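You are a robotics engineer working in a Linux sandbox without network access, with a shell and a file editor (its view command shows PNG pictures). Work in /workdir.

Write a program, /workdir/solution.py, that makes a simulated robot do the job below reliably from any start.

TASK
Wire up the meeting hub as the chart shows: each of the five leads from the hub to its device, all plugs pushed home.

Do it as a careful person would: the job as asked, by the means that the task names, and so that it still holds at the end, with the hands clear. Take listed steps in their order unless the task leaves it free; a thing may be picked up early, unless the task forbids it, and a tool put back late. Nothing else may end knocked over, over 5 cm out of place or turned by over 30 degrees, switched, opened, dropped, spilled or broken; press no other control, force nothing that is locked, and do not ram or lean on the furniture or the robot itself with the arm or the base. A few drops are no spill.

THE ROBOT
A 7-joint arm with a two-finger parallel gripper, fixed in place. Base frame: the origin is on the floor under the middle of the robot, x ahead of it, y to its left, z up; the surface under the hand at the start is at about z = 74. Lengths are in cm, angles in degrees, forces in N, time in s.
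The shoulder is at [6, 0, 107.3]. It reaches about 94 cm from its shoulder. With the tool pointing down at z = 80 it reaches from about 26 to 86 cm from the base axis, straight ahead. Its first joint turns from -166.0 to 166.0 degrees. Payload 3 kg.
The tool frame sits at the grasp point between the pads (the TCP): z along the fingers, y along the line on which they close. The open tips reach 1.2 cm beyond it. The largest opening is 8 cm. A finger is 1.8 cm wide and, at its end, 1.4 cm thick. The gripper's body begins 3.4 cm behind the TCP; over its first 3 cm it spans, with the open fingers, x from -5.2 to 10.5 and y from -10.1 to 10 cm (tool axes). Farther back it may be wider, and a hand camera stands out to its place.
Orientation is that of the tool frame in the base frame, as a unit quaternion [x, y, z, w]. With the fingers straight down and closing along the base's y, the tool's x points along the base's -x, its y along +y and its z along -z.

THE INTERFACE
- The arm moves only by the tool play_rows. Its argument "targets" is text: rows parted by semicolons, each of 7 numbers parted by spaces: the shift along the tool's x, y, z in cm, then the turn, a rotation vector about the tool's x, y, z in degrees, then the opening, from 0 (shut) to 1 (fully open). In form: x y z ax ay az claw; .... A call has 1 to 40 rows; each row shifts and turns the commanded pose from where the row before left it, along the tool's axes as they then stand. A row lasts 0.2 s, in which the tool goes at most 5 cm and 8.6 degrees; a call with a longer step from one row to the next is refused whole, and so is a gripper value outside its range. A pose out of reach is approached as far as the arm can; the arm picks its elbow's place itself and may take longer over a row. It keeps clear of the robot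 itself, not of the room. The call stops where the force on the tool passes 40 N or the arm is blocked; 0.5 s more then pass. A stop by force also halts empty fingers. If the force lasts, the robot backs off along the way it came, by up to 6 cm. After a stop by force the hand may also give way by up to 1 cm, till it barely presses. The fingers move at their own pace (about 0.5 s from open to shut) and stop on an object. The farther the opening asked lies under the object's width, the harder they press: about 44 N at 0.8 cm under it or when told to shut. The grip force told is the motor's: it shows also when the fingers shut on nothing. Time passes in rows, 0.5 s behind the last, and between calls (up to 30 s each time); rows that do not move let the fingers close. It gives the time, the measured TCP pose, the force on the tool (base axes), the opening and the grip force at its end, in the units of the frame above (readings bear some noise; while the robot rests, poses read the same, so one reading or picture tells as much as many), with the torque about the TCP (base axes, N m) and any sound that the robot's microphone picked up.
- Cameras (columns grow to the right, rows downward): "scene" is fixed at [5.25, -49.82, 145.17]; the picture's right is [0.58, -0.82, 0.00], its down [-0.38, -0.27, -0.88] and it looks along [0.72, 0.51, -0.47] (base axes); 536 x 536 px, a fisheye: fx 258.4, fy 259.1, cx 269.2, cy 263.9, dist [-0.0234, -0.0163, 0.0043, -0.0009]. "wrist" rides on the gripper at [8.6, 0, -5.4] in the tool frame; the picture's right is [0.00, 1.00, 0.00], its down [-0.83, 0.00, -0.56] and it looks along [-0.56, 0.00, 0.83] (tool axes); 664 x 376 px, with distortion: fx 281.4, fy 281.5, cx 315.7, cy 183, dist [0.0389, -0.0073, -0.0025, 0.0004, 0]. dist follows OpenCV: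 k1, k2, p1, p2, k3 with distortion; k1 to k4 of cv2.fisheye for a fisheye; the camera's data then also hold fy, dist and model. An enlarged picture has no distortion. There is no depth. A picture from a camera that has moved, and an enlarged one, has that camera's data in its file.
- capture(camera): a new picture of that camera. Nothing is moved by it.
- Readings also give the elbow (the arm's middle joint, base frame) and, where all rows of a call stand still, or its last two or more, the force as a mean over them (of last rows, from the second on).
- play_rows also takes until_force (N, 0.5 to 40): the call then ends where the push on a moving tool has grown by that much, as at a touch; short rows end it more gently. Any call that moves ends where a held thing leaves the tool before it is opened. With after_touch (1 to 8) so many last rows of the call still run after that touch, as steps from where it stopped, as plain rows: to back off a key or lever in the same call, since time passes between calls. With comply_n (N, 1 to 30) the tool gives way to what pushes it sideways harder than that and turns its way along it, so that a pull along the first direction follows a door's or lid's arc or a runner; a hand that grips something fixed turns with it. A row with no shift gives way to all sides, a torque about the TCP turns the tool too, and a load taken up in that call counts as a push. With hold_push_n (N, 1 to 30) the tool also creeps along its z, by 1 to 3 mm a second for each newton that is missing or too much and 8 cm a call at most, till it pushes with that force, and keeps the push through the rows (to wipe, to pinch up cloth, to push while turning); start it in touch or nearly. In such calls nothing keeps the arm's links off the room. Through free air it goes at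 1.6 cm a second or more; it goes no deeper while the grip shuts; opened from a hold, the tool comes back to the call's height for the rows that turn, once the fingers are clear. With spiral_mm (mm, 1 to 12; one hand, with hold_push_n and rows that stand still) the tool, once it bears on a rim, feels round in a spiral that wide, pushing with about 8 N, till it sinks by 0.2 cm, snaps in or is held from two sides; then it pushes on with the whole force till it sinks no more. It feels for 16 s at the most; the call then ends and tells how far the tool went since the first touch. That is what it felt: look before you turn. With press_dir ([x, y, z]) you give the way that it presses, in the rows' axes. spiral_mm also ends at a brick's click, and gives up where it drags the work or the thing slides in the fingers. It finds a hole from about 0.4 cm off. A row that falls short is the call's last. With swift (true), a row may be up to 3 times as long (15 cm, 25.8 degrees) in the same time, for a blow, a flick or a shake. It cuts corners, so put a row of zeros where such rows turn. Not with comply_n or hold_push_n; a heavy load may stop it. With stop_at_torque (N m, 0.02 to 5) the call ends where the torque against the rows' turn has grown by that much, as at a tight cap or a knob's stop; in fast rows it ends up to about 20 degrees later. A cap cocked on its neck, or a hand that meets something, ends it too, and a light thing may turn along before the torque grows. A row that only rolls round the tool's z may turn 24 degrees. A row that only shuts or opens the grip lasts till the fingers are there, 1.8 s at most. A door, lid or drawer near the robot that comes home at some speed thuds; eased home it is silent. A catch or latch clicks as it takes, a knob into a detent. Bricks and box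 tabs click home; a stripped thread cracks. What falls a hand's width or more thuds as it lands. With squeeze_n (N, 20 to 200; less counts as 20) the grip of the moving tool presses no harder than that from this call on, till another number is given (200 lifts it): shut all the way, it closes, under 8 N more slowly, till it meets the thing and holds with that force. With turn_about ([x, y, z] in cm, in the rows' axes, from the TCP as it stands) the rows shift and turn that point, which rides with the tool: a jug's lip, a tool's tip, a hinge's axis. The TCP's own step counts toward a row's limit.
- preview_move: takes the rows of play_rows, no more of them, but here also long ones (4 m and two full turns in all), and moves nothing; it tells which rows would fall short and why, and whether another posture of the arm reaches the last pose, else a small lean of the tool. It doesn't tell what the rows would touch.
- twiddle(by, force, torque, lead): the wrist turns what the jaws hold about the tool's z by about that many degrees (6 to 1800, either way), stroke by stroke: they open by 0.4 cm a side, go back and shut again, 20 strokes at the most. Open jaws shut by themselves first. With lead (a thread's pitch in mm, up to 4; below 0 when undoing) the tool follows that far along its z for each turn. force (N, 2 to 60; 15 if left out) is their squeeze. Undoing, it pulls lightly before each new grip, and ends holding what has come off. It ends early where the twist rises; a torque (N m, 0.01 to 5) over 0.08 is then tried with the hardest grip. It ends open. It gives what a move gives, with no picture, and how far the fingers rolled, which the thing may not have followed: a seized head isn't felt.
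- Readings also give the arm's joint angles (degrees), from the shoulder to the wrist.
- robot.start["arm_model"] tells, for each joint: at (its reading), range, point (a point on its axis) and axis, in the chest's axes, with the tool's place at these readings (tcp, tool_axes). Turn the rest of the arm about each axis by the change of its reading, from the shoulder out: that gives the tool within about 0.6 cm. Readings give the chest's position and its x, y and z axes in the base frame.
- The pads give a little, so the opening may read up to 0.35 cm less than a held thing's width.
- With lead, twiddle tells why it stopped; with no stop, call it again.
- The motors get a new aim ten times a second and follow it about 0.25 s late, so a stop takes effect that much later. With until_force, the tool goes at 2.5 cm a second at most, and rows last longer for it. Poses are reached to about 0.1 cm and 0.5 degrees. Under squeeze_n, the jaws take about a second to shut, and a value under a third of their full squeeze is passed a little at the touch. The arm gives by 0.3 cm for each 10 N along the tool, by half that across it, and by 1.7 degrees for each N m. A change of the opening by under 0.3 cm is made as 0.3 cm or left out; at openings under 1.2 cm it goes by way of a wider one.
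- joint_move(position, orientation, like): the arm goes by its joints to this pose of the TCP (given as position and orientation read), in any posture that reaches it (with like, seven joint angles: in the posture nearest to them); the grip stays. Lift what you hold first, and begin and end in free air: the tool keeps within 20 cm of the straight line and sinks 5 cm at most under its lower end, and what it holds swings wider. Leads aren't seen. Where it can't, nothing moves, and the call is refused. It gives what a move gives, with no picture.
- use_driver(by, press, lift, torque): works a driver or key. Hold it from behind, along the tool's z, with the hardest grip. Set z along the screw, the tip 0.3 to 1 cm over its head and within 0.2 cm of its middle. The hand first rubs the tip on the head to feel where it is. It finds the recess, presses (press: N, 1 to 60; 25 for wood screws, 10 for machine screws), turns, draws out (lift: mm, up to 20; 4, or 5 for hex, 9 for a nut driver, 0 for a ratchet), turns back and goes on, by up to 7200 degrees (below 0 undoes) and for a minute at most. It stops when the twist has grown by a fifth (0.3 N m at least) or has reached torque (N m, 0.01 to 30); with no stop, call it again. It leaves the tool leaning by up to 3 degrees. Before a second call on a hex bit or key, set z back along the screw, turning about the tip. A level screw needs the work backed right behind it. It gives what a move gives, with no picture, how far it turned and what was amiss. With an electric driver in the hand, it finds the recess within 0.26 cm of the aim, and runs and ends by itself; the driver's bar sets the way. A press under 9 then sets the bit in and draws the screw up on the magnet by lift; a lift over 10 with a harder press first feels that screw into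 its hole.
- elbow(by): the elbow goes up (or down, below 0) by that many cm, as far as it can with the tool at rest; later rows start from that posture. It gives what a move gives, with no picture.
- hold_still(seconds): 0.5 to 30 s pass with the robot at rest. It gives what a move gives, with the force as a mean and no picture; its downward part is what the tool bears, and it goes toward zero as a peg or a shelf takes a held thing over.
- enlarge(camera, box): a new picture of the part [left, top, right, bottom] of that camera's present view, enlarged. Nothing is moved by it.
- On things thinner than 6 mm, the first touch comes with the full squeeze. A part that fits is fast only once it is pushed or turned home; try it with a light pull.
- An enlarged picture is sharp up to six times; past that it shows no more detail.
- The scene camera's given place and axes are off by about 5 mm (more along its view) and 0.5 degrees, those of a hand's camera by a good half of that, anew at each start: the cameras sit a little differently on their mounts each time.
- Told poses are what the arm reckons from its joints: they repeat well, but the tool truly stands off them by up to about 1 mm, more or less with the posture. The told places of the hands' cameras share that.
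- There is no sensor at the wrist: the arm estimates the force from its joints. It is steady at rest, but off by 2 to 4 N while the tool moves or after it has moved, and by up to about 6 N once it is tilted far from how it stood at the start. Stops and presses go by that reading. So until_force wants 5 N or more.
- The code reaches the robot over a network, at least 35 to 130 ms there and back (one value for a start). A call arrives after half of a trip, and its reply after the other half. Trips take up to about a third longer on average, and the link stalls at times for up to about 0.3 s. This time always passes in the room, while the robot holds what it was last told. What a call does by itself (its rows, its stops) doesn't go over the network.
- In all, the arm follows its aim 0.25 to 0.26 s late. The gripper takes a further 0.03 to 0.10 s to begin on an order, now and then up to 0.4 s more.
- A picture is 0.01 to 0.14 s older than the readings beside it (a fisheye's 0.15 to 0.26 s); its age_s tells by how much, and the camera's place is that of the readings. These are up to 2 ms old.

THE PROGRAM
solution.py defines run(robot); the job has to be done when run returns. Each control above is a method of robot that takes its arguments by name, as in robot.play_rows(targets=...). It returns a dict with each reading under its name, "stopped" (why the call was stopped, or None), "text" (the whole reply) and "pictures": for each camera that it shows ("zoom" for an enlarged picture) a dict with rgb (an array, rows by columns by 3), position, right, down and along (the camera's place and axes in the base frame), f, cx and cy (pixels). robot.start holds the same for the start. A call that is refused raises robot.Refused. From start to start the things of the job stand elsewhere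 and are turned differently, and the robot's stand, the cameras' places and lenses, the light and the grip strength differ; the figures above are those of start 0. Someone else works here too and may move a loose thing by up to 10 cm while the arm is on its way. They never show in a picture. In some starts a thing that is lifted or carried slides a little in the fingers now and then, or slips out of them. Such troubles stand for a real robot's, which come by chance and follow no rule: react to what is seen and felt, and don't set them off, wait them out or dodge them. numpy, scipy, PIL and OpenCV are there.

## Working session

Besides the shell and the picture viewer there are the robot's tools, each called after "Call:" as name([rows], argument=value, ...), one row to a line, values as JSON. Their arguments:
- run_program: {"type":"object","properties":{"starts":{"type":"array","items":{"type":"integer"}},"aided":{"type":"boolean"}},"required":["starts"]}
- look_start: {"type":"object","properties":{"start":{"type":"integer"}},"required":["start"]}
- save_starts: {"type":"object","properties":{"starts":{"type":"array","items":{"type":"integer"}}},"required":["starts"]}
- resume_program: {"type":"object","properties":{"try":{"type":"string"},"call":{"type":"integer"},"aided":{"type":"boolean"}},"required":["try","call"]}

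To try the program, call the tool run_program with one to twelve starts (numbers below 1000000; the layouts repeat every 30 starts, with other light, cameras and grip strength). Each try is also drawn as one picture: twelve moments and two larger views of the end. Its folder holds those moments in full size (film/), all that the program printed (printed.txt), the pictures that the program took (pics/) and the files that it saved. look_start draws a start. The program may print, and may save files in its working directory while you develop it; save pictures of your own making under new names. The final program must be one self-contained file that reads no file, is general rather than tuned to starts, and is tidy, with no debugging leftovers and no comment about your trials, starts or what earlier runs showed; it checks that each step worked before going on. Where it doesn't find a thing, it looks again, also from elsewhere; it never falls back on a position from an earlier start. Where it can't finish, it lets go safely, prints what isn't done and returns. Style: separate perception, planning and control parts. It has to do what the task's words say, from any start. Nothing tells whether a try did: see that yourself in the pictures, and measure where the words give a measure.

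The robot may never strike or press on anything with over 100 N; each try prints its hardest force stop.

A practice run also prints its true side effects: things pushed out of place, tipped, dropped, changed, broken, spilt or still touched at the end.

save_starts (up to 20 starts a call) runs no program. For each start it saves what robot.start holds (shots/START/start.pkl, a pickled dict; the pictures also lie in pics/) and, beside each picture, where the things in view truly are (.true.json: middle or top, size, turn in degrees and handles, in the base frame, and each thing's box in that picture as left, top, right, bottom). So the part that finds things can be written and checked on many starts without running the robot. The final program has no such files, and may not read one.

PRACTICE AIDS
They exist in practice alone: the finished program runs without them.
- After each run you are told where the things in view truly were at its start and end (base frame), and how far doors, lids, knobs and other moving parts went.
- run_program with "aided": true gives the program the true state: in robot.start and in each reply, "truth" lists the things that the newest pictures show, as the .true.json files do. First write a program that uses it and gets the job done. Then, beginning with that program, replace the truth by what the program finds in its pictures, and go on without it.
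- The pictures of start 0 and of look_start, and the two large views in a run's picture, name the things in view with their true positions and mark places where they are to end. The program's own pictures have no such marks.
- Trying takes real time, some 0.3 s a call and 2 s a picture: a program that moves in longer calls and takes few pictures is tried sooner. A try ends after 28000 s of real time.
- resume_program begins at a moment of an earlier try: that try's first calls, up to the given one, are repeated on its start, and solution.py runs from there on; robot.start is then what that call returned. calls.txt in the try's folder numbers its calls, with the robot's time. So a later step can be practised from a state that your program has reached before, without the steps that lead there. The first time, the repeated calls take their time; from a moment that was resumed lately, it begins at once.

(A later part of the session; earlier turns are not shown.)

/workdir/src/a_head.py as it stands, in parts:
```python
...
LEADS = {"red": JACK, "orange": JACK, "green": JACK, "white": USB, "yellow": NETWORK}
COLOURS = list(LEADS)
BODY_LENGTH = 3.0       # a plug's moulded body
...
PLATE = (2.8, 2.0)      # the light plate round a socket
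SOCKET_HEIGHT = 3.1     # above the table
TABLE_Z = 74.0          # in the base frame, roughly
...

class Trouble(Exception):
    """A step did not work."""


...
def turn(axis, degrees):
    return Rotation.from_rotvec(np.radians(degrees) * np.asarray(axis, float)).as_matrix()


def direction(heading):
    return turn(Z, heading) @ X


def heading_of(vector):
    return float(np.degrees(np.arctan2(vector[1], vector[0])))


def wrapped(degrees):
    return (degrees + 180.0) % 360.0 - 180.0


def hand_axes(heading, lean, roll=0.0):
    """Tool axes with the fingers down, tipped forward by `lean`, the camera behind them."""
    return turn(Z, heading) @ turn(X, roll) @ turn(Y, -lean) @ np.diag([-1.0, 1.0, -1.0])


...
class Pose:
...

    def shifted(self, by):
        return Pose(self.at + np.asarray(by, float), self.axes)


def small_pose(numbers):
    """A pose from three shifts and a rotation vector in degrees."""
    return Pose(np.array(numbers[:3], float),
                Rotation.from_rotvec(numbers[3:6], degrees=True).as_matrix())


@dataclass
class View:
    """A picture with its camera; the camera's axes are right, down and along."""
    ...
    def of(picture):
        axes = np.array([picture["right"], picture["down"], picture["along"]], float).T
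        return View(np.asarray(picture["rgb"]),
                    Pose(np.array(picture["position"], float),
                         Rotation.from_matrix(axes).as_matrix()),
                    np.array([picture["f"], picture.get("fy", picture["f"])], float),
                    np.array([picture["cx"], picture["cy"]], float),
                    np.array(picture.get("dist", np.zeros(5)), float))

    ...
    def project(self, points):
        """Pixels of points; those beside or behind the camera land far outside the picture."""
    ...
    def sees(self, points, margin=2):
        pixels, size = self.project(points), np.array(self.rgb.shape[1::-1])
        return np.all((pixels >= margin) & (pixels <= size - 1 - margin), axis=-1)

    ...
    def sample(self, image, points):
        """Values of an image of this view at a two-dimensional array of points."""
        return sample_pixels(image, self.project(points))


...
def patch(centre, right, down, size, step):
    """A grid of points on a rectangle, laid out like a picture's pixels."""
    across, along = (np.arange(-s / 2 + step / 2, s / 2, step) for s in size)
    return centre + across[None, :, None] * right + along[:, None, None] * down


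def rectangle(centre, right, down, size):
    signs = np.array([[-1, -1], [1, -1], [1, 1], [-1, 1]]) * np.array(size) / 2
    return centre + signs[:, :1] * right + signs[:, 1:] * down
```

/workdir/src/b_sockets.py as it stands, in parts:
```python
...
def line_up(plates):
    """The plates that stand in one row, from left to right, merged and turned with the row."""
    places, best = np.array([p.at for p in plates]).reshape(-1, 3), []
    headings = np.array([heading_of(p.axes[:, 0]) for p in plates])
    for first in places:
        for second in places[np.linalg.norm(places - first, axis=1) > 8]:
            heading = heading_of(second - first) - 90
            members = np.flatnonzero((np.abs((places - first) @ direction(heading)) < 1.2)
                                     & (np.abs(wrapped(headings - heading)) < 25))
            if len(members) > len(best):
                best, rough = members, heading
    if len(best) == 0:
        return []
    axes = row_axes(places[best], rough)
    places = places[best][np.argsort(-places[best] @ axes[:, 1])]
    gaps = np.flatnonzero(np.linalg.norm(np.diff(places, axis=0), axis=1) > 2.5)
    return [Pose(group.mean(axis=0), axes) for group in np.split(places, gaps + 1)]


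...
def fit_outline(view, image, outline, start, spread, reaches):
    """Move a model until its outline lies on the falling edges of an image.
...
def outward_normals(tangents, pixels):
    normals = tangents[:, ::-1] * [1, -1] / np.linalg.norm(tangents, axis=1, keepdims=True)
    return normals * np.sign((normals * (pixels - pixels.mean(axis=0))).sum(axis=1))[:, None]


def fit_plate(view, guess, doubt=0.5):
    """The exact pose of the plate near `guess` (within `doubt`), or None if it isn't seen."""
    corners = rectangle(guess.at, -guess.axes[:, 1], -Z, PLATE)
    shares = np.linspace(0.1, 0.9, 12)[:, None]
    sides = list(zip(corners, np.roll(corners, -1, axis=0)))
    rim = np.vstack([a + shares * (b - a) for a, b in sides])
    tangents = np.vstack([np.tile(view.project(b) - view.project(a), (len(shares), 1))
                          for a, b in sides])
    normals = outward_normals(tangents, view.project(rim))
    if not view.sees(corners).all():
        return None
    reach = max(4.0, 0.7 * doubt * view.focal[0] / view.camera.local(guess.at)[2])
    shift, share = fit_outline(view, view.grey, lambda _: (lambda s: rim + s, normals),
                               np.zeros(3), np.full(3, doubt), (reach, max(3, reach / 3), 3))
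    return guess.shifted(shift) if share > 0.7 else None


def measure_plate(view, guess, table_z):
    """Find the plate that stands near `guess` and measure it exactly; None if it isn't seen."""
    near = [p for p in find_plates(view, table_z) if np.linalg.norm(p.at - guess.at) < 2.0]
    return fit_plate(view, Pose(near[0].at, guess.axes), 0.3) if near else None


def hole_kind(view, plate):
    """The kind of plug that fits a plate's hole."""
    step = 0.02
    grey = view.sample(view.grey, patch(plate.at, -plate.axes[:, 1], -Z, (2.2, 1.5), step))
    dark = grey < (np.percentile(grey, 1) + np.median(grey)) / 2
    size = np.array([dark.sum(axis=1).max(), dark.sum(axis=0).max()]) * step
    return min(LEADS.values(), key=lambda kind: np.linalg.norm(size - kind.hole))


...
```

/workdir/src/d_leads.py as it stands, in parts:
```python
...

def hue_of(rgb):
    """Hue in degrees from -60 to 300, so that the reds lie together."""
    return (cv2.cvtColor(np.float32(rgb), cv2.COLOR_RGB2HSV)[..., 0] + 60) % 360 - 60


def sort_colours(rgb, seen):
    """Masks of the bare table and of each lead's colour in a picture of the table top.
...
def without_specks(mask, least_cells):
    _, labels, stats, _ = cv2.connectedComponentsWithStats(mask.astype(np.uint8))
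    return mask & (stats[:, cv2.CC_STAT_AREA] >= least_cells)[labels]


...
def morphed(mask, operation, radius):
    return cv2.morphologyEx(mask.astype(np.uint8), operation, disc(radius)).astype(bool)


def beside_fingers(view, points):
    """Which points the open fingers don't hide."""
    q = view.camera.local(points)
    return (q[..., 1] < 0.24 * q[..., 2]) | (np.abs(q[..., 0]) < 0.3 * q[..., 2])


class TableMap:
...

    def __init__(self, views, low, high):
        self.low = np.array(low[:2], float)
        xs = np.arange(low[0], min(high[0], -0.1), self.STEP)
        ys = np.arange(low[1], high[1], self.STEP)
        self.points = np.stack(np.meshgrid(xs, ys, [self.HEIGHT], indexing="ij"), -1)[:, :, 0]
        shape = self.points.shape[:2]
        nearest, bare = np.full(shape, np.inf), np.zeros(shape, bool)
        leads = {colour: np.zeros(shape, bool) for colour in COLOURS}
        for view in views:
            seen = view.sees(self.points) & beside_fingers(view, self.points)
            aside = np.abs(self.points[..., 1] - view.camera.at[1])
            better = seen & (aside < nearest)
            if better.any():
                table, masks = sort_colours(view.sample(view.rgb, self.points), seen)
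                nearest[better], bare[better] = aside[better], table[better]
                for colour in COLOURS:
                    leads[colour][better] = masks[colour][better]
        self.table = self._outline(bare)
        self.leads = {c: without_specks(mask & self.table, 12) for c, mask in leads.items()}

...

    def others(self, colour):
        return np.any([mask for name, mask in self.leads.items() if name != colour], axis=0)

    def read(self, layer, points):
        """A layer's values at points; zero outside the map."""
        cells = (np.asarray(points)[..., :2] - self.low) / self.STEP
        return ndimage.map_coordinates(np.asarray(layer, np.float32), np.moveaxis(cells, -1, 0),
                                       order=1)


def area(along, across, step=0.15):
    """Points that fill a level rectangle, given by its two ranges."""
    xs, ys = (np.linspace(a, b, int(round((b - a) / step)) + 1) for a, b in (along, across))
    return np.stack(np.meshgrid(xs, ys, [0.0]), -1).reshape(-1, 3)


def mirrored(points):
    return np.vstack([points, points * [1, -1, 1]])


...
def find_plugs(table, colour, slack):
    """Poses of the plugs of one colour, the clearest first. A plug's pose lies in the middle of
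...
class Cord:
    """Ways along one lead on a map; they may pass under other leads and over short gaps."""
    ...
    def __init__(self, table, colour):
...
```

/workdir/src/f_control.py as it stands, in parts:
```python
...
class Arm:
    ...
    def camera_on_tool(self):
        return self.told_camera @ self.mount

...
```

```bash
cd /workdir && ls runs; cat dev/e3.py; f=$(grep -l snap runs/*/printed.txt | tail -1); echo $f; head -c 3500 $f
```

```text
002_start1
004_start0
005_start0
006_start0
007_start121
007_start123
007_start125
007_start129
007_start132
007_start137
007_start139
007_start140
007_start143
007_start144
007_start146
007_start149
008_start132
008_start143
DIM = {'orange': (1.2, 1.2, 1.4), 'red': (1.2, 1.2, 1.4), 'green': (1.2, 1.2, 1.4), 'white': (1.7, 1.0, 0.9), 'yellow': (1.5, 1.3, 1.3)}
def truth(r, name):
    t = r['truth']; t = t['things'] if isinstance(t, dict) else t
    return [x for x in t if x['name'] == name]
def fine(a, p, R, n=2):
    for i in range(n):
        a.go(p, R)
def job(a, col, x, y, yaw, sy, lean=28):
    w, h, tip = DIM[col]
    d = np.array([np.cos(np.radians(yaw)), np.sin(np.radians(yaw)), 0])
    front = np.array([x, y, 74+h/2]) + d*((4+tip)/2 - tip)
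    back = 2.6
    g = front - back*d; g[2] = 74 + 1.2*np.cos(np.radians(lean)) + 0.9*np.sin(np.radians(lean)) + 0.12
    R = tool_R(yaw, lean)
    a.go(g + [0, 0, 5], R, claw=(w+1.2)/8)
    a.shot('above')
    a.go(g + [0, 0, 0.6], R)
    a.go(g, R, until_force=8)
    a.shot('open')
    a.claw = 0; r = a.play([[0]*6+[0]]*4); print(r['text'])
    p0, R0 = a.pose
    tip_t = R0.T @ (front + tip*d - p0)
    a.shot('shut')
    a.go(g + [0, 0, 3], R)
    a.shot('lift')
    R = tool_R(0, lean)
    tip_t[1] = 0
    goal = np.array([63.2, sy, 77.12]) - R @ tip_t
    a.go(goal - [3, 0, 0], R)
    a.shot('pre3')
    fine(a, goal - [0.5, 0, 0], R)
    a.shot('pre'); a.shot('prez', box=[236, 250, 396, 376])
    for k in range(8):
        r = a.play([[*(R.T @ [0.15, 0, 0]), 0, 0, 0, 0]]*2, until_force=30)
        print('push', np.round(a.pose[0]-goal, 2), r['wrist_force'], r['ft_torque'], r['stopped'], [l for l in r['text'].split('\n') if 'sound' in l or 'hear' in l])
        if r['stopped'] or r['wrist_force'][0] < -25: break
    print(r['text'])
    a.shot('in'); a.shot('inz', box=[236, 250, 396, 376])
    a.claw = (w+0.8)/8; a.play([[0]*6+[a.claw]]*3)
    a.shot('rel')
    a.go(a.pose[0] + [-1, 0, 3], R)
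    a.shot('after')
    print(truth(a.r.capture(camera='wrist'), col + ' plug'))
    a.go(a.pose[0] + [-4, 0, 2], R)
def run(robot):
    a = Arm(robot)
    a.go([45, 20, 90], tool_R(0, 28))
    for i in range(3):
        r = a.play([[0]*6+[1]]); print(r['position'], r['orientation'], r['t'])
    for i in range(3):
        r = a.play([[0, 0.05, 0, 0, 0, 0, 1]]); print(r['position'], r['orientation'], r['t'])
    job(a, 'orange', 51.0, 20.3, 2, 19.9)
    job(a, 'orange', 51.5, 9.3, 2, 0.4)
    job(a, 'yellow', 49.9, 0.9, 9, 11.1)
    job(a, 'white', 58.4, 25.9, 9, 15.5)
    a.go([45, 17, 100], tool_R(0, 0)); a.shot('end')
    a.save()
runs/006_start0/printed.txt
go [45 20 90] -> [44.88, 20.08, 89.95] dR [0.03 0.09 0.11] F [-0.3, 0.0, 1.1] w 8.0 None t 2.8 [28.5, -1.5, -8.0, 153.7, -82.0, 9.7, 100.2]
[44.95, 19.96, 89.99] [0.001, 0.97, 0.0, 0.241] 4.3
[44.94, 19.97, 89.99] [0.001, 0.97, 0.0, 0.241] 5.2
[44.95, 19.97, 89.99] [0.001, 0.97, 0.0, 0.241] 6.0
[44.95, 19.97, 89.99] [0.001, 0.97, 0.0, 0.241] 6.8
[44.98, 20.12, 89.98] [0.001, 0.97, 0.0, 0.241] 7.6
[44.98, 20.11, 89.98] [0.001, 0.97, 0.0, 0.241] 8.4
go [49.7  20.25 80.6 ] -> [49.7, 20.33, 80.54] dR [-0.03 -0.02 -0.24] F [1.0, 0.6, 1.4] w 2.4 None t 10.2 [-21.5, 26.7, 39.9, 139.0, -113.4, 22.8, 118.5]
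shot above (376, 664, 3) 281.4 315.7 183.0 wall 1.1
go [49.7  20.25 76.2 ] -> [49.7, 20.23, 76.27] dR [ 0.11 -0.02  0.32] F [1.3, 0.1, 1.2] w 2.4 None t 11.5 [-29.8, 40.0, 47.1, 137.4, -121.2, 33.5, 118.8]
go [49.7  20.25 75.6 ] -> [49.72, 20.32, 75.61] dR [-0.25 -0.02 -0.18] F [2.7, 0.8, 1.5] w 2.4 None t 12.4 [-29.3, 41.2, 46.5, 136.8, -122.5, 33.9, 118.9]
shot open (376, 664, 3) 281.4 315.7 183.0 wall 0.5
t: 14.1
position: [49.72, 20.32, 75.61]
orientation: [-0.019, 0.97, 0.006, 0.242]
wrist_force: [2.9, 1.2, 1.7]
mean force: [2.83, 1.16, 1.66]
ft_torque: [-0.18, 0.32, -0.19]
gripper_width: 1.12
grip_force: 43.9
joint angles: [-29.3, 41.2, 46.5, 136.8, -122.5, 33.9, 118.9]
elbow: [30.81, -7.08, 127.28]
joints allow a turn about the tool's z of: [30.0, -360.0]
chest position: [0.0, -0.01, 107.3]
chest axes: [[1.0, 0.0, 0.0], [0.0, 1.0, 0.0], [0.0, 0.0, 1.0]]
shot shut (376, 664, 3) 281.4 315.7 183.0 wall 0.7
go [49.7  20.25 78.6 ] -> [49.64, 20.14, 78.6] dR [-0.12 -0.02 -0.1 ] F [0.7, -0.1, 0.6] w 1.12 None t 15.1 [-35.2, 38.1, 52.5, 139.5, -117.7, 33.8, 114.5]
shot lift (376, 664, 3) 281.4 315.7 183.0 wall 0.8
go [56.22 19.9  78.13] -> [56.24, 19.93, 78.13] dR [0.25 0.09 0.06] F [1.0, 0.0, 1.1] w 1.12 None t 16.2 [-32.0, 43.4, 48.6, 129.3, -111.9, 33.5, 106.4]
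shot pre3 (376, 664, 3) 281.4 315.7 183.0 wall 1.0
go [58.72 19.9  78.13] -> [58.68, 19.86, 78.1] dR [0.25 0.09 0.06] F [0.7, 0.2, 1.1] w 1.08 None t 17.1 [-30.9, 45.4, 47.5, 125.3, -109.8, 33.1, 102.7]
go [58.72 19.9  78.13] -> [58.78, 19.94, 78.11] dR [-0.17 -0.24 -0.19] F [0.2, 0.0, 2.2] w 1.08 None t 17.9 [-31.0, 45.5, 47.5, 125.3, -110.9, 32.7, 103.1]
shot pre (376, 664, 3) 281.4 315.7 183.0 wall 0.6
shot prez (377, 664, 3) 854.7 331.2 -203.0 wall 0.5
push [-0.18  0.06 -0.01] [0.3, -0.2, 1.0] [-0.09, 0.14, -0.16] None []
push [ 0.1   0.   -0.01] [0.8, 0.4, 1.4] [-0.17, 0.27, -0.11] None []
push [0.32 0.03 0.06] [-1.3, 1.3, 1.1] [-0.16, 0.41, -0.3] None []
push [0.53 0.04 0.06] [-2.1, 0.7, 0.8] [-0.11, 0.17, -0.17] None []
push [0.78 0.04 0.05] [-6.6, -0.5, 1.3] [-0.12, 0.1, -0.25] None []
push [0.9  0.06 0.08] [-8.9, -1.3, 2.7] [-0.06, 0.12, -0.33] None []
push [1.22 0.07 0.06] [-11.2, -2.3, 3.7] [-0.18, 0.14, -0.25] None ['heard: snap']
push [1.35 0.07 0.07] [-15.2, -4.1, 5.3] [-0.24, 0.3, -0.29] None []
t: 26.3
position: [60.57, 19.97, 78.2]
orientation: [0.0, 0.97, 0.001, 0.241]
wrist_force: [-15.2, -4.1, 5.3]
ft_torque: [-0.24, 0.3, -0.29]
gripper_width: 1.08
grip_force: 43.4
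joint angles: [-30.1, 46.9, 46.8, 122.2, -108.0, 32.5, 99.6]
elbow: [32.29, -8.3, 124.8]
joints allow a turn about the tool's z of: [40.0, -320.0]
chest position: [-0.05, -0.03, 107.3]
chest axes: [[1.0, 0.0, 0.0005], [0.0, 1.0, 0.0002], [-0.0005, -0.0002, 1.0]]
shot in (376, 664, 3) 281.4 315.7 183.0 wall 0.7
shot inz (377, 664, 3) 854.7 331.2 -203.0 wall 0.6
shot rel (376, 664, 3) 281.4 315.7 183.0 wa
```

```bash
cd /workdir && python - <<'E'
import re
p='src/a_head.py'; s=open(p).read()
s=s.replace('np.array([picture["cx"], picture["cy"]], float),','np.array([picture["cx"], picture["cy"]], float) - 0.5,')
s=s.replace("SOCKET_HEIGHT = 3.1 ","SOCKET_HEIGHT = 3.0 ")
s=s.replace('''class Trouble(Exception):''','''class Trouble(Exception):''')
s=s.replace('''    def shifted(self, by):
        return Pose(self.at + np.asarray(by, float), self.axes)
''','''    def shifted(self, by):
        return Pose(self.at + np.asarray(by, float), self.axes)

    def toward(self, other, share):
        spin = Rotation.from_matrix(self.axes.T @ other.axes).as_rotvec()
        return Pose(self.at + share * (other.at - self.at),
                    self.axes @ Rotation.from_rotvec(share * spin).as_matrix())

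    @property
    def heading(self):
        return heading_of(self.axes[:, 0])
''')
s=s.replace('''def hand_axes(heading, lean, roll=0.0):''','''def hand_axes(heading, lean):''').replace("turn(Z, heading) @ turn(X, roll) @ turn(Y, -lean)","turn(Z, heading) @ turn(Y, -lean)")
open(p,'w').write(s)
p='src/b_sockets.py'; s=open(p).read()
a=s.index('def fit_plate'); b=s.index('def hole_kind')
s=s[:a]+'''def measure_plate(view, guess, doubt, depth_doubt=None):
    """The exact pose of the plate that stands within `doubt` of `guess`; None if not seen."""
    right, step, border = -guess.axes[:, 1], 0.05, 0.2
    if not view.sees(rectangle(guess.at, right, -Z, PLATE)).all():
        return None
    grey = view.sample(view.grey, patch(guess.at, right, -Z, np.add(PLATE, 2 * (doubt + border)),
                                        step))
    model = np.pad(np.ones([round(s / step) for s in PLATE[::-1]], np.float32), round(border / step))
    match = cv2.matchTemplate(np.sqrt(grey), model, cv2.TM_CCOEFF_NORMED)
    across, down = np.array(cv2.minMaxLoc(match)[3]) * step - doubt
    guess = guess.shifted(across * right - down * Z)

    corners = rectangle(guess.at, right, -Z, PLATE)
    if not view.sees(corners).all():
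        return None
    shares = np.linspace(0.1, 0.9, 12)[:, None]
    sides = list(zip(corners, np.roll(corners, -1, axis=0)))
    rim = np.vstack([a + shares * (b - a) for a, b in sides])
    tangents = np.vstack([np.tile(view.project(b) - view.project(a), (len(shares), 1))
                          for a, b in sides])
    normals = outward_normals(tangents, view.project(rim))
    reach = max(4.0, 0.15 * view.focal[0] / view.camera.local(guess.at)[2])
    shift, share = fit_outline(view, view.grey,
                               lambda _: (lambda s: rim + guess.axes @ s, normals), np.zeros(3),
                               np.array([depth_doubt or doubt, doubt, doubt]), (reach, 3, 3))
    return guess.shifted(guess.axes @ shift) if share > 0.65 else None


'''+s[b:]
s=s.replace("heading_of(p.axes[:, 0]) for p in plates","p.heading for p in plates")
open(p,'w').write(s)

p='src/d_leads.py'; s=open(p).read()
a=s.index('    def __init__(self, views, low, high):'); b=s.index('    def others(self')
s=s[:a]+'''    def __init__(self, right, left, depth=33.0):
        self.low = np.array([-depth, right])
        xs, ys = np.arange(-depth, -0.15, self.STEP), np.arange(right, left, self.STEP)
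        self.points = np.stack(np.meshgrid(xs, ys, [self.HEIGHT], indexing="ij"), -1)[:, :, 0]
        shape = self.points.shape[:2]
        self.aside = np.full(shape, np.inf)     # how far from the side each cell was seen
        self.bare, self.table = np.zeros(shape, bool), np.zeros(shape, bool)
        self.leads = {colour: np.zeros(shape, bool) for colour in COLOURS}

    def add(self, view, overrule=False):
        """Take what a view shows more squarely than those before it, or all that it shows."""
        seen = view.sees(self.points) & beside_fingers(view, self.points)
        aside = np.abs(self.points[..., 1] - view.camera.at[1])
        better = seen & (overrule | (aside < self.aside))
        if not better.any():
            return
        bare, masks = sort_colours(view.sample(view.rgb, self.points), seen)
        self.aside[better], self.bare[better] = aside[better], bare[better]
        cells = np.argwhere(without_specks(morphed(self.bare, cv2.MORPH_OPEN, 3), 400))
        if len(cells):
            self.table = cv2.fillConvexPoly(np.zeros(seen.shape, np.uint8), cv2.convexHull(
                cells[:, ::-1].astype(np.int32)), 1).astype(bool)
        for colour in COLOURS:
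            self.leads[colour][better] = without_specks(masks[colour] & self.table, 12)[better]

'''+s[b:]
s=s.replace('''def hue_of(rgb):
    """Hue in degrees from -60 to 300, so that the reds lie together."""
    return (cv2.cvtColor(np.float32(rgb), cv2.COLOR_RGB2HSV)[..., 0] + 60) % 360 - 60


''','')
open(p,'w').write(s)
E
cat > src/c_chart.py <<'E'


CHART_HUES = {"red": (-20, 12), "orange": (14, 37), "yellow": (39, 65), "green": (95, 165)}


def hue_of(rgb):
    """Hue in degrees from -60 to 300, so that the reds lie together."""
    return (cv2.cvtColor(np.float32(rgb), cv2.COLOR_RGB2HSV)[..., 0] + 60) % 360 - 60


def word_in(grey, ground):
    """The light word on a dark ground, cut out and scaled so that words can be compared by
    their dot product; None if there is none."""
    if ground.sum() < 50:
        return None
    dark, light = np.percentile(grey[ground], (20, 98))
    ink = ground & (grey > (dark + light) / 2)
    if light < 1.5 * dark or ink.sum() < 20:
        return None
    rows = np.flatnonzero(ink.sum(axis=1) > 0.2 * ink.sum(axis=1).max())
    columns = np.flatnonzero(ink[rows[0]:rows[-1] + 1].sum(axis=0) > 1)
    if len(columns) == 0:
        return None
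    word = cv2.resize(grey[rows[0]:rows[-1] + 1, columns[0]:columns[-1] + 1], (96, 20),
                      interpolation=cv2.INTER_AREA)
    word = cv2.GaussianBlur(word, (0, 0), 1.3).ravel()
    return (word - word.mean()) / (np.linalg.norm(word - word.mean()) + 1e-6)


def socket_label(view, plate):
    """The word printed above a socket's plate."""
    grey = view.sample(view.grey, patch(plate.at + 1.75 * Z, -plate.axes[:, 1], -Z, (4.3, 1.25),
                                        0.02))
    return word_in(grey, np.ones(grey.shape, bool))


def chart_lines(view, region):
    """The two ends, left and right, of each coloured line drawn on light paper. `region` is an
    upright grid of points near the chart, and the ends lie in its plane."""
    rgb = np.float32(view.sample(view.rgb, region))
    hue, value = hue_of(rgb), rgb.max(axis=2)
    saturation = np.ptp(rgb, axis=2) / (value + 1)
    paper = (saturation < 0.25) & (value > 0.6 * np.percentile(value, 95))
    step, lines = np.linalg.norm(region[0, 1] - region[0, 0]), {}
    for colour, (low, high) in CHART_HUES.items():
        mask = np.uint8((hue > low) & (hue < high) & (saturation > 0.42) & (value > 50))
        mask = cv2.morphologyEx(mask, cv2.MORPH_CLOSE, np.ones((1, int(2.5 / step) | 1)))
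        count, labels, stats, _ = cv2.connectedComponentsWithStats(mask)
        for label in np.argsort(-stats[1:, cv2.CC_STAT_WIDTH])[:3] + 1:
            rows, columns = np.nonzero(labels == label)
            length = stats[label, cv2.CC_STAT_WIDTH]
            if length * step < 8:
                continue
            line = np.poly1d(np.polyfit(columns, rows, 1))
            span = np.linspace(columns.min(), columns.max(), 21).astype(int)
            beside = [paper[np.clip(line(span[4:-4]) + k * length, 0, len(paper) - 1).astype(int),
                            span[4:-4]].mean() for k in (-0.07, 0.07)]
            if np.std(rows - line(columns)) < 0.04 * length and np.mean(beside) > 0.5:
                lines[colour] = [region[0, c] - Z * step * line(c) for c in span[[0, -1]]]
                break
    return lines


def chart_labels(view, left, right):
    """The words in the dark fields at the left and the right end of a line on the chart."""
    length, words = np.linalg.norm(right - left), []
    along = (right - left) / length
    for centre in (left - 0.33 * length * along, right + 0.33 * length * along):
        grey = view.sample(view.grey, patch(centre, along, -Z, (0.66 * length, 0.17 * length),
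                                            length / 400))
        dark = np.uint8(grey < np.mean(np.percentile(grey, (10, 97))))
        contours = cv2.findContours(dark, cv2.RETR_EXTERNAL, cv2.CHAIN_APPROX_SIMPLE)[0]
        ground = np.zeros_like(dark)
        if contours:
            cv2.fillConvexPoly(ground, cv2.convexHull(max(contours, key=cv2.contourArea)), 1)
        words.append(word_in(grey, cv2.erode(ground, np.ones((9, 9))) > 0))
    return words
E
cat > src/e_plan.py <<'E'


# ======================================================================================
# Planning
# ======================================================================================

ROW_HEIGHT = 23.0       # no device is taller
CARRY_HEIGHT = 7.0      # of the TCP; clears plugs that lie about or sit in their sockets
FINGER_REACH = 1.2      # beyond the TCP
PAD_HALF_WIDTH = 0.9
FINGER_THICKNESS = 1.4
LEAD_LENGTH = 48.0
HAND_OUTLINE = mirrored(np.array([          # in the tool frame
    [-0.9, 3.0, 1.2], [0.9, 3.0, 1.2], [-2.2, 10.1, -3.4], [2.2, 10.1, -3.4], [-3, 10.1, -10],
    [3, 10.1, -10], [-5.2, 1.7, -4.6], [-5.2, 1.7, -8.3], [9.5, 2.5, -5.0], [11, 2.5, -9],
    [-4.5, 4.5, -12], [4.5, 4.5, -12], [-4.5, 4.5, -20], [4.5, 4.5, -20]]))


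@dataclass(eq=False)
class Socket:
    plate: Pose
    kind: PlugKind
    label: np.ndarray
    on_hub: bool
    colour: str = ""        # of the lead that the chart gives it
    filled: bool = False

    @property
    def lean(self):
        """The hand may stand over the low hub, but has to keep before a device."""
        return 15.0 if self.on_hub else 28.0

    @property
    def setback(self):
        """Where to hold a plug: the TCP's distance behind the front of its body."""
        return 2.1 if self.on_hub else 2.75

    @property
    def seat(self):
        """The pose of a plug that is home."""
        return self.plate.shifted(self.plate.axes @ [-BODY_LENGTH / 2, 0, 0])

    def __str__(self):
        return f"the {self.colour} lead at {'the hub' if self.on_hub else 'its device'}"


@dataclass
class LooseEnd:
    socket: Socket          # where it belongs
    place: np.ndarray
    plug: Pose = None       # None where the plug is hidden


@dataclass
class Grasp:
    pose: Pose
    opening: float
    cost: float
    slide_back: float = 0.0


def hub_among(plates):
    """The numbers of the plates that stand closest together, one for each lead."""
    count = len(LEADS)
    first = min(range(len(plates) - count + 1),
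                key=lambda i: np.linalg.norm(plates[i].at - plates[i + count - 1].at))
    return range(first, first + count)


def match_labels(words, sockets):
    """The lead for each socket, or None if the words seen for the leads leave a doubt."""
    scores = np.full((len(COLOURS), len(sockets)), -9.0)
    for i, colour in enumerate(COLOURS):
        fitting = [j for j, socket in enumerate(sockets) if socket.kind == LEADS[colour]]
        if len(fitting) == 1:
            scores[i, fitting] = 1.0
        elif words[colour]:
            likeness = np.array(words[colour]) @ np.array([sockets[j].label for j in fitting]).T
            scores[i, fitting] = likeness[np.argmax(likeness.max(axis=1))]
    leads, places = linear_sum_assignment(-scores)
    chosen, next_best = scores[leads, places], np.sort(scores, axis=1)[:, -2]
    if np.all((chosen > 0.7) & (chosen > next_best + 0.03)):
        return [COLOURS[i] for i in np.argsort(places)]
    return None


def viewpoint(camera_on_tool, target, distance, lean, heading=0.0, roll=0.0):
    """A tool pose from which the camera sees `target`, rolled about the line of sight."""
    axes = hand_axes(heading, lean)
    sight = axes @ camera_on_tool.axes @ turn(X, 7) @ Z
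    axes = turn(sight, roll) @ axes
    return Pose(target - distance * sight - axes @ camera_on_tool.at, axes)


def intrusion(pose):
    """How far the hand reaches past the sockets' faces, at heights where devices may stand."""
    points = pose.place(HAND_OUTLINE)
    return points[points[:, 2] < ROW_HEIGHT, 0].max(initial=-np.inf)


def way_past_row(start, goal):
    """Waypoints to `goal` that keep the hand off the devices."""
    worst = max(intrusion(start.toward(goal, share)) for share in np.linspace(0.05, 0.95, 19))
    if worst < max(-1.5, min(intrusion(start), intrusion(goal), -0.3)):
        return [goal]
    back = -(worst + 2.0) * X
    return [start.shifted(back), goal.shifted(back), goal]


def loose_ends(table, sockets):
    """The ends of the leads that still lie on the table; of two, the left gets the left socket."""
    ends = []
    for colour in COLOURS:
        own = [s for s in sockets if s.colour == colour]
        empty, seats = [s for s in own if not s.filled], [s.seat.at for s in own if s.filled]
        if not empty:
            continue
        plugs = [p for p in find_plugs(table, colour, slack=0.7)
                 if not any(p.at[0] > -4 and abs(p.at[1] - seat[1]) < 2 for seat in seats)]
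        found = [(p.at, p) for p in plugs[:len(empty)]]
        if len(found) < len(empty):
            tips = [tip for tip in Cord(table, colour).ends()
                    if tip[0] > -3 or table.read(table.table, [tip - 2 * X, tip + 2 * X]).all()]
            for place in seats + [place for place, _ in found]:
                tips = sorted(tips, key=lambda tip: np.linalg.norm(tip[:2] - place[:2]))[1:]
            found += [(tip, None) for tip in sorted(tips, key=lambda tip: -tip[0])]
        found = sorted(found[:len(empty)], key=lambda end: -end[0][1])
        if len(found) == 1:
            empty.sort(key=lambda s: abs(s.plate.at[1] - found[0][0][1]))
        ends += [LooseEnd(socket, *end) for socket, end in zip(empty, found)]
    return ends


def finger_height(lean, gap):
    """The TCP's height at which the fingers stand `gap` over the table."""
    lean = np.radians(lean)
    return FINGER_REACH * np.cos(lean) + PAD_HALF_WIDTH * abs(np.sin(lean)) + gap


def finger_span(lean):
    """From where to where, ahead of the TCP, the fingers are as low as a plug."""
    sin, cos = np.sin(np.radians(lean)), np.cos(np.radians(lean))
    return (FINGER_REACH * sin - PAD_HALF_WIDTH * cos - 1.1 * sin / cos,
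            FINGER_REACH * sin + PAD_HALF_WIDTH * cos)


def plug_grasps(table, plug, socket):
    """Ways to take a plug so that it can go straight into `socket`, the best first."""
    width, lean = socket.kind.width, socket.lean
    rear, front = finger_span(lean)
    own, others = table.leads[socket.colour], table.others(socket.colour)
    bodies = morphed(own | others, cv2.MORPH_OPEN, 5)
    local = plug.local(table.points)
    in_line = np.abs(local[..., 1]) < width / 2 + 0.3
    cords, bodies = others | (own & ~in_line), bodies & (others | own) & ~in_line
    across = others & (np.abs(local[..., 1]) < width / 2)
    lying_over = local[across & (np.abs(local[..., 0] - 0.7) < 2.3), 0]
    slide_back = 7.0 if len(lying_over) > 8 else 2.0
    grasps = []
    for extra in (0.0, 0.3, -0.4) if socket.on_hub else (0.0, 0.2):
        hold = BODY_LENGTH / 2 - socket.setback - extra
        if np.sum((lying_over > hold + rear - 0.1) & (lying_over < hold + front + 0.1)) > 4:
            continue
        for twist in (0, -8, 8, -16, 16, -24, 24):
            heading = wrapped(plug.heading + twist)
            foot = Pose(plug.place([hold, 0, 0]) * [1, 1, 0], turn(Z, heading))
            for margin in (0.55, 0.35):
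                half = (width / 2 + margin) / np.cos(np.radians(twist)) + abs(twist) / 45
                swept = foot.place(mirrored(area((rear - 0.2, front + 0.2),
                                                 (width / 2, half + FINGER_THICKNESS + 0.15))))
                over_cords = table.read(cords, swept).sum() > 2
                pose = Pose(foot.at + Z * finger_height(lean, 0.55 if over_cords else 0.15),
                            hand_axes(heading, lean))
                if (abs(heading) < 115 and intrusion(pose) < -0.5
                        and table.read(bodies, swept).sum() < 2):
                    cost = (abs(twist) / 16 + abs(extra) + (margin < 0.5) * 0.5 + 2.0 * over_cords
                            + (slide_back > 2) * 1.0 + max(abs(heading) - 60, 0) / 40)
                    grasps.append(Grasp(pose, 2 * half, cost, slide_back))
    return sorted(grasps, key=lambda grasp: grasp.cost)


def clearance_map(table, colours):
    """For each cell, how far it is to the given leads and to the table's edge."""
    taken = np.any([table.leads[colour] for colour in colours], axis=0) | ~table.table
    return cv2.distanceTransform(np.uint8(~taken), cv2.DIST_L2, 3) * table.STEP


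def room_for_plug(clearance, table, place, heading):
    """How much free table there would be round a plug."""
    return table.read(clearance, place + np.outer([-1.5, 0, 1.5], direction(heading))).min()


def free_spot(table, colour, near):
    """A place near `near` where a plug that points at the sockets is easy to take again."""
    clearance = clearance_map(table, [c for c in COLOURS if c != colour])
    spots = area((-16, -7), (near[1] - 8, near[1] + 8), 1.0)
    return max(spots, key=lambda spot: min(room_for_plug(clearance, table, spot, 0), 3.0)
               - 0.05 * np.linalg.norm(spot[:2] - near[:2]))


def cord_pinches(table, colour, way, anchored):
    """Ways to pinch a cord near the start of `way`, the best first. Each comes with the length
    of lead before it and the heading in which that part leaves the fingers."""
    own, others = table.leads[colour], table.others(colour)
    run = np.r_[0, np.cumsum(np.linalg.norm(np.diff(way, axis=0), axis=1))]
    pinches = []
    for length in np.arange(3.7, min(run[-1] - (10 if anchored else 1.5), 26), 0.5):
        strand = np.column_stack([np.interp(length + np.linspace(-2, 2, 21), run, way[:, k])
                                  for k in (0, 1)] + [np.zeros(21)])
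        toward_end = heading_of(strand[6] - strand[14])
        if table.read(own, strand[7:14]).mean() < 0.7:
            continue
        for twist in (0, -20, 20, -40, 40):
            heading = (toward_end + twist + 90) % 180 - 90
            half = 0.75 + abs(twist) / 45
            pose = Pose(strand[10] + Z * finger_height(0, 0.08), hand_axes(heading, 0))
            swept = Pose(strand[10], turn(Z, heading)).place(mirrored(
                area((-1.1, 1.1), (0, half + FINGER_THICKNESS + 0.15))))
            off_strand = np.linalg.norm(swept[:, None] - strand, axis=2).min(axis=1) > 0.5
            if (intrusion(pose) < -0.6 and table.read(others, swept).sum() < 2
                    and table.read(own, swept[off_strand]).sum() < 2):
                cost = length / 4 + abs(twist) / 20 + abs(heading) / 90
                pinches.append((Grasp(pose, 2 * half, cost), length, toward_end))
    return sorted(pinches, key=lambda pinch: pinch[0].cost)


def drag_goal(table, end, pinch, length, toward_end, anchors):
    """Where to take a pinched cord so that its plug trails out onto free table, pointing at the
    sockets. `anchors` are the places where the lead is already plugged in."""
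    clearance = clearance_map(table, [c for c in COLOURS if c != end.socket.colour])
    in_gap = end.place[0] > -2.5
    start, best = end.place * [1, 1, 0], (np.inf, None)
    for heading in range(-20, 21, 10) if in_gap else range(-90, 91, 15):
        turning = np.clip(wrapped(heading - toward_end), -100, 100)
        hand = np.clip(wrapped(pinch.pose.heading + 180) + turning, -100, 100)
        for travel in np.arange(10.0 if in_gap else 5.0, 17.0):
            plug = start - travel * direction(heading)
            goal = Pose(plug - length * direction(heading) + Z * pinch.pose.at[2],
                        hand_axes(hand, 0))
            if intrusion(goal) > -1.5 or any(
                    np.linalg.norm(goal.at - a) > LEAD_LENGTH - length - 5 for a in anchors):
                continue
            cost = (2 * max(3 - room_for_plug(clearance, table, plug, heading), 0) + travel / 6
                    + abs(heading) / 40 + abs(turning) / 60 + max(plug[0] + 7, 0)
                    + max(-22 - goal.at[0], 0)
                    + np.linalg.norm(plug[:2] - end.socket.plate.at[:2]) / 20)
            best = min(best, (cost, goal), key=lambda option: option[0])
    return best[1]


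def tool_pose_to_seat(socket_seat, held):
    """The tool pose that brings a plug to its seat, level; `held` is its pose in the tool frame.
    The pads keep it square, so only the lean is left to choose."""
    ahead = held.axes[:, 0]
    lean = np.degrees(np.arctan2(ahead[2], -ahead[0]))
    axes = socket_seat.axes @ hand_axes(0, lean)
    tip = np.array([BODY_LENGTH / 2, 0, 0])
    return Pose(socket_seat.place(tip) - axes @ held.place(tip), axes)
E
```

```text
(no output)
```

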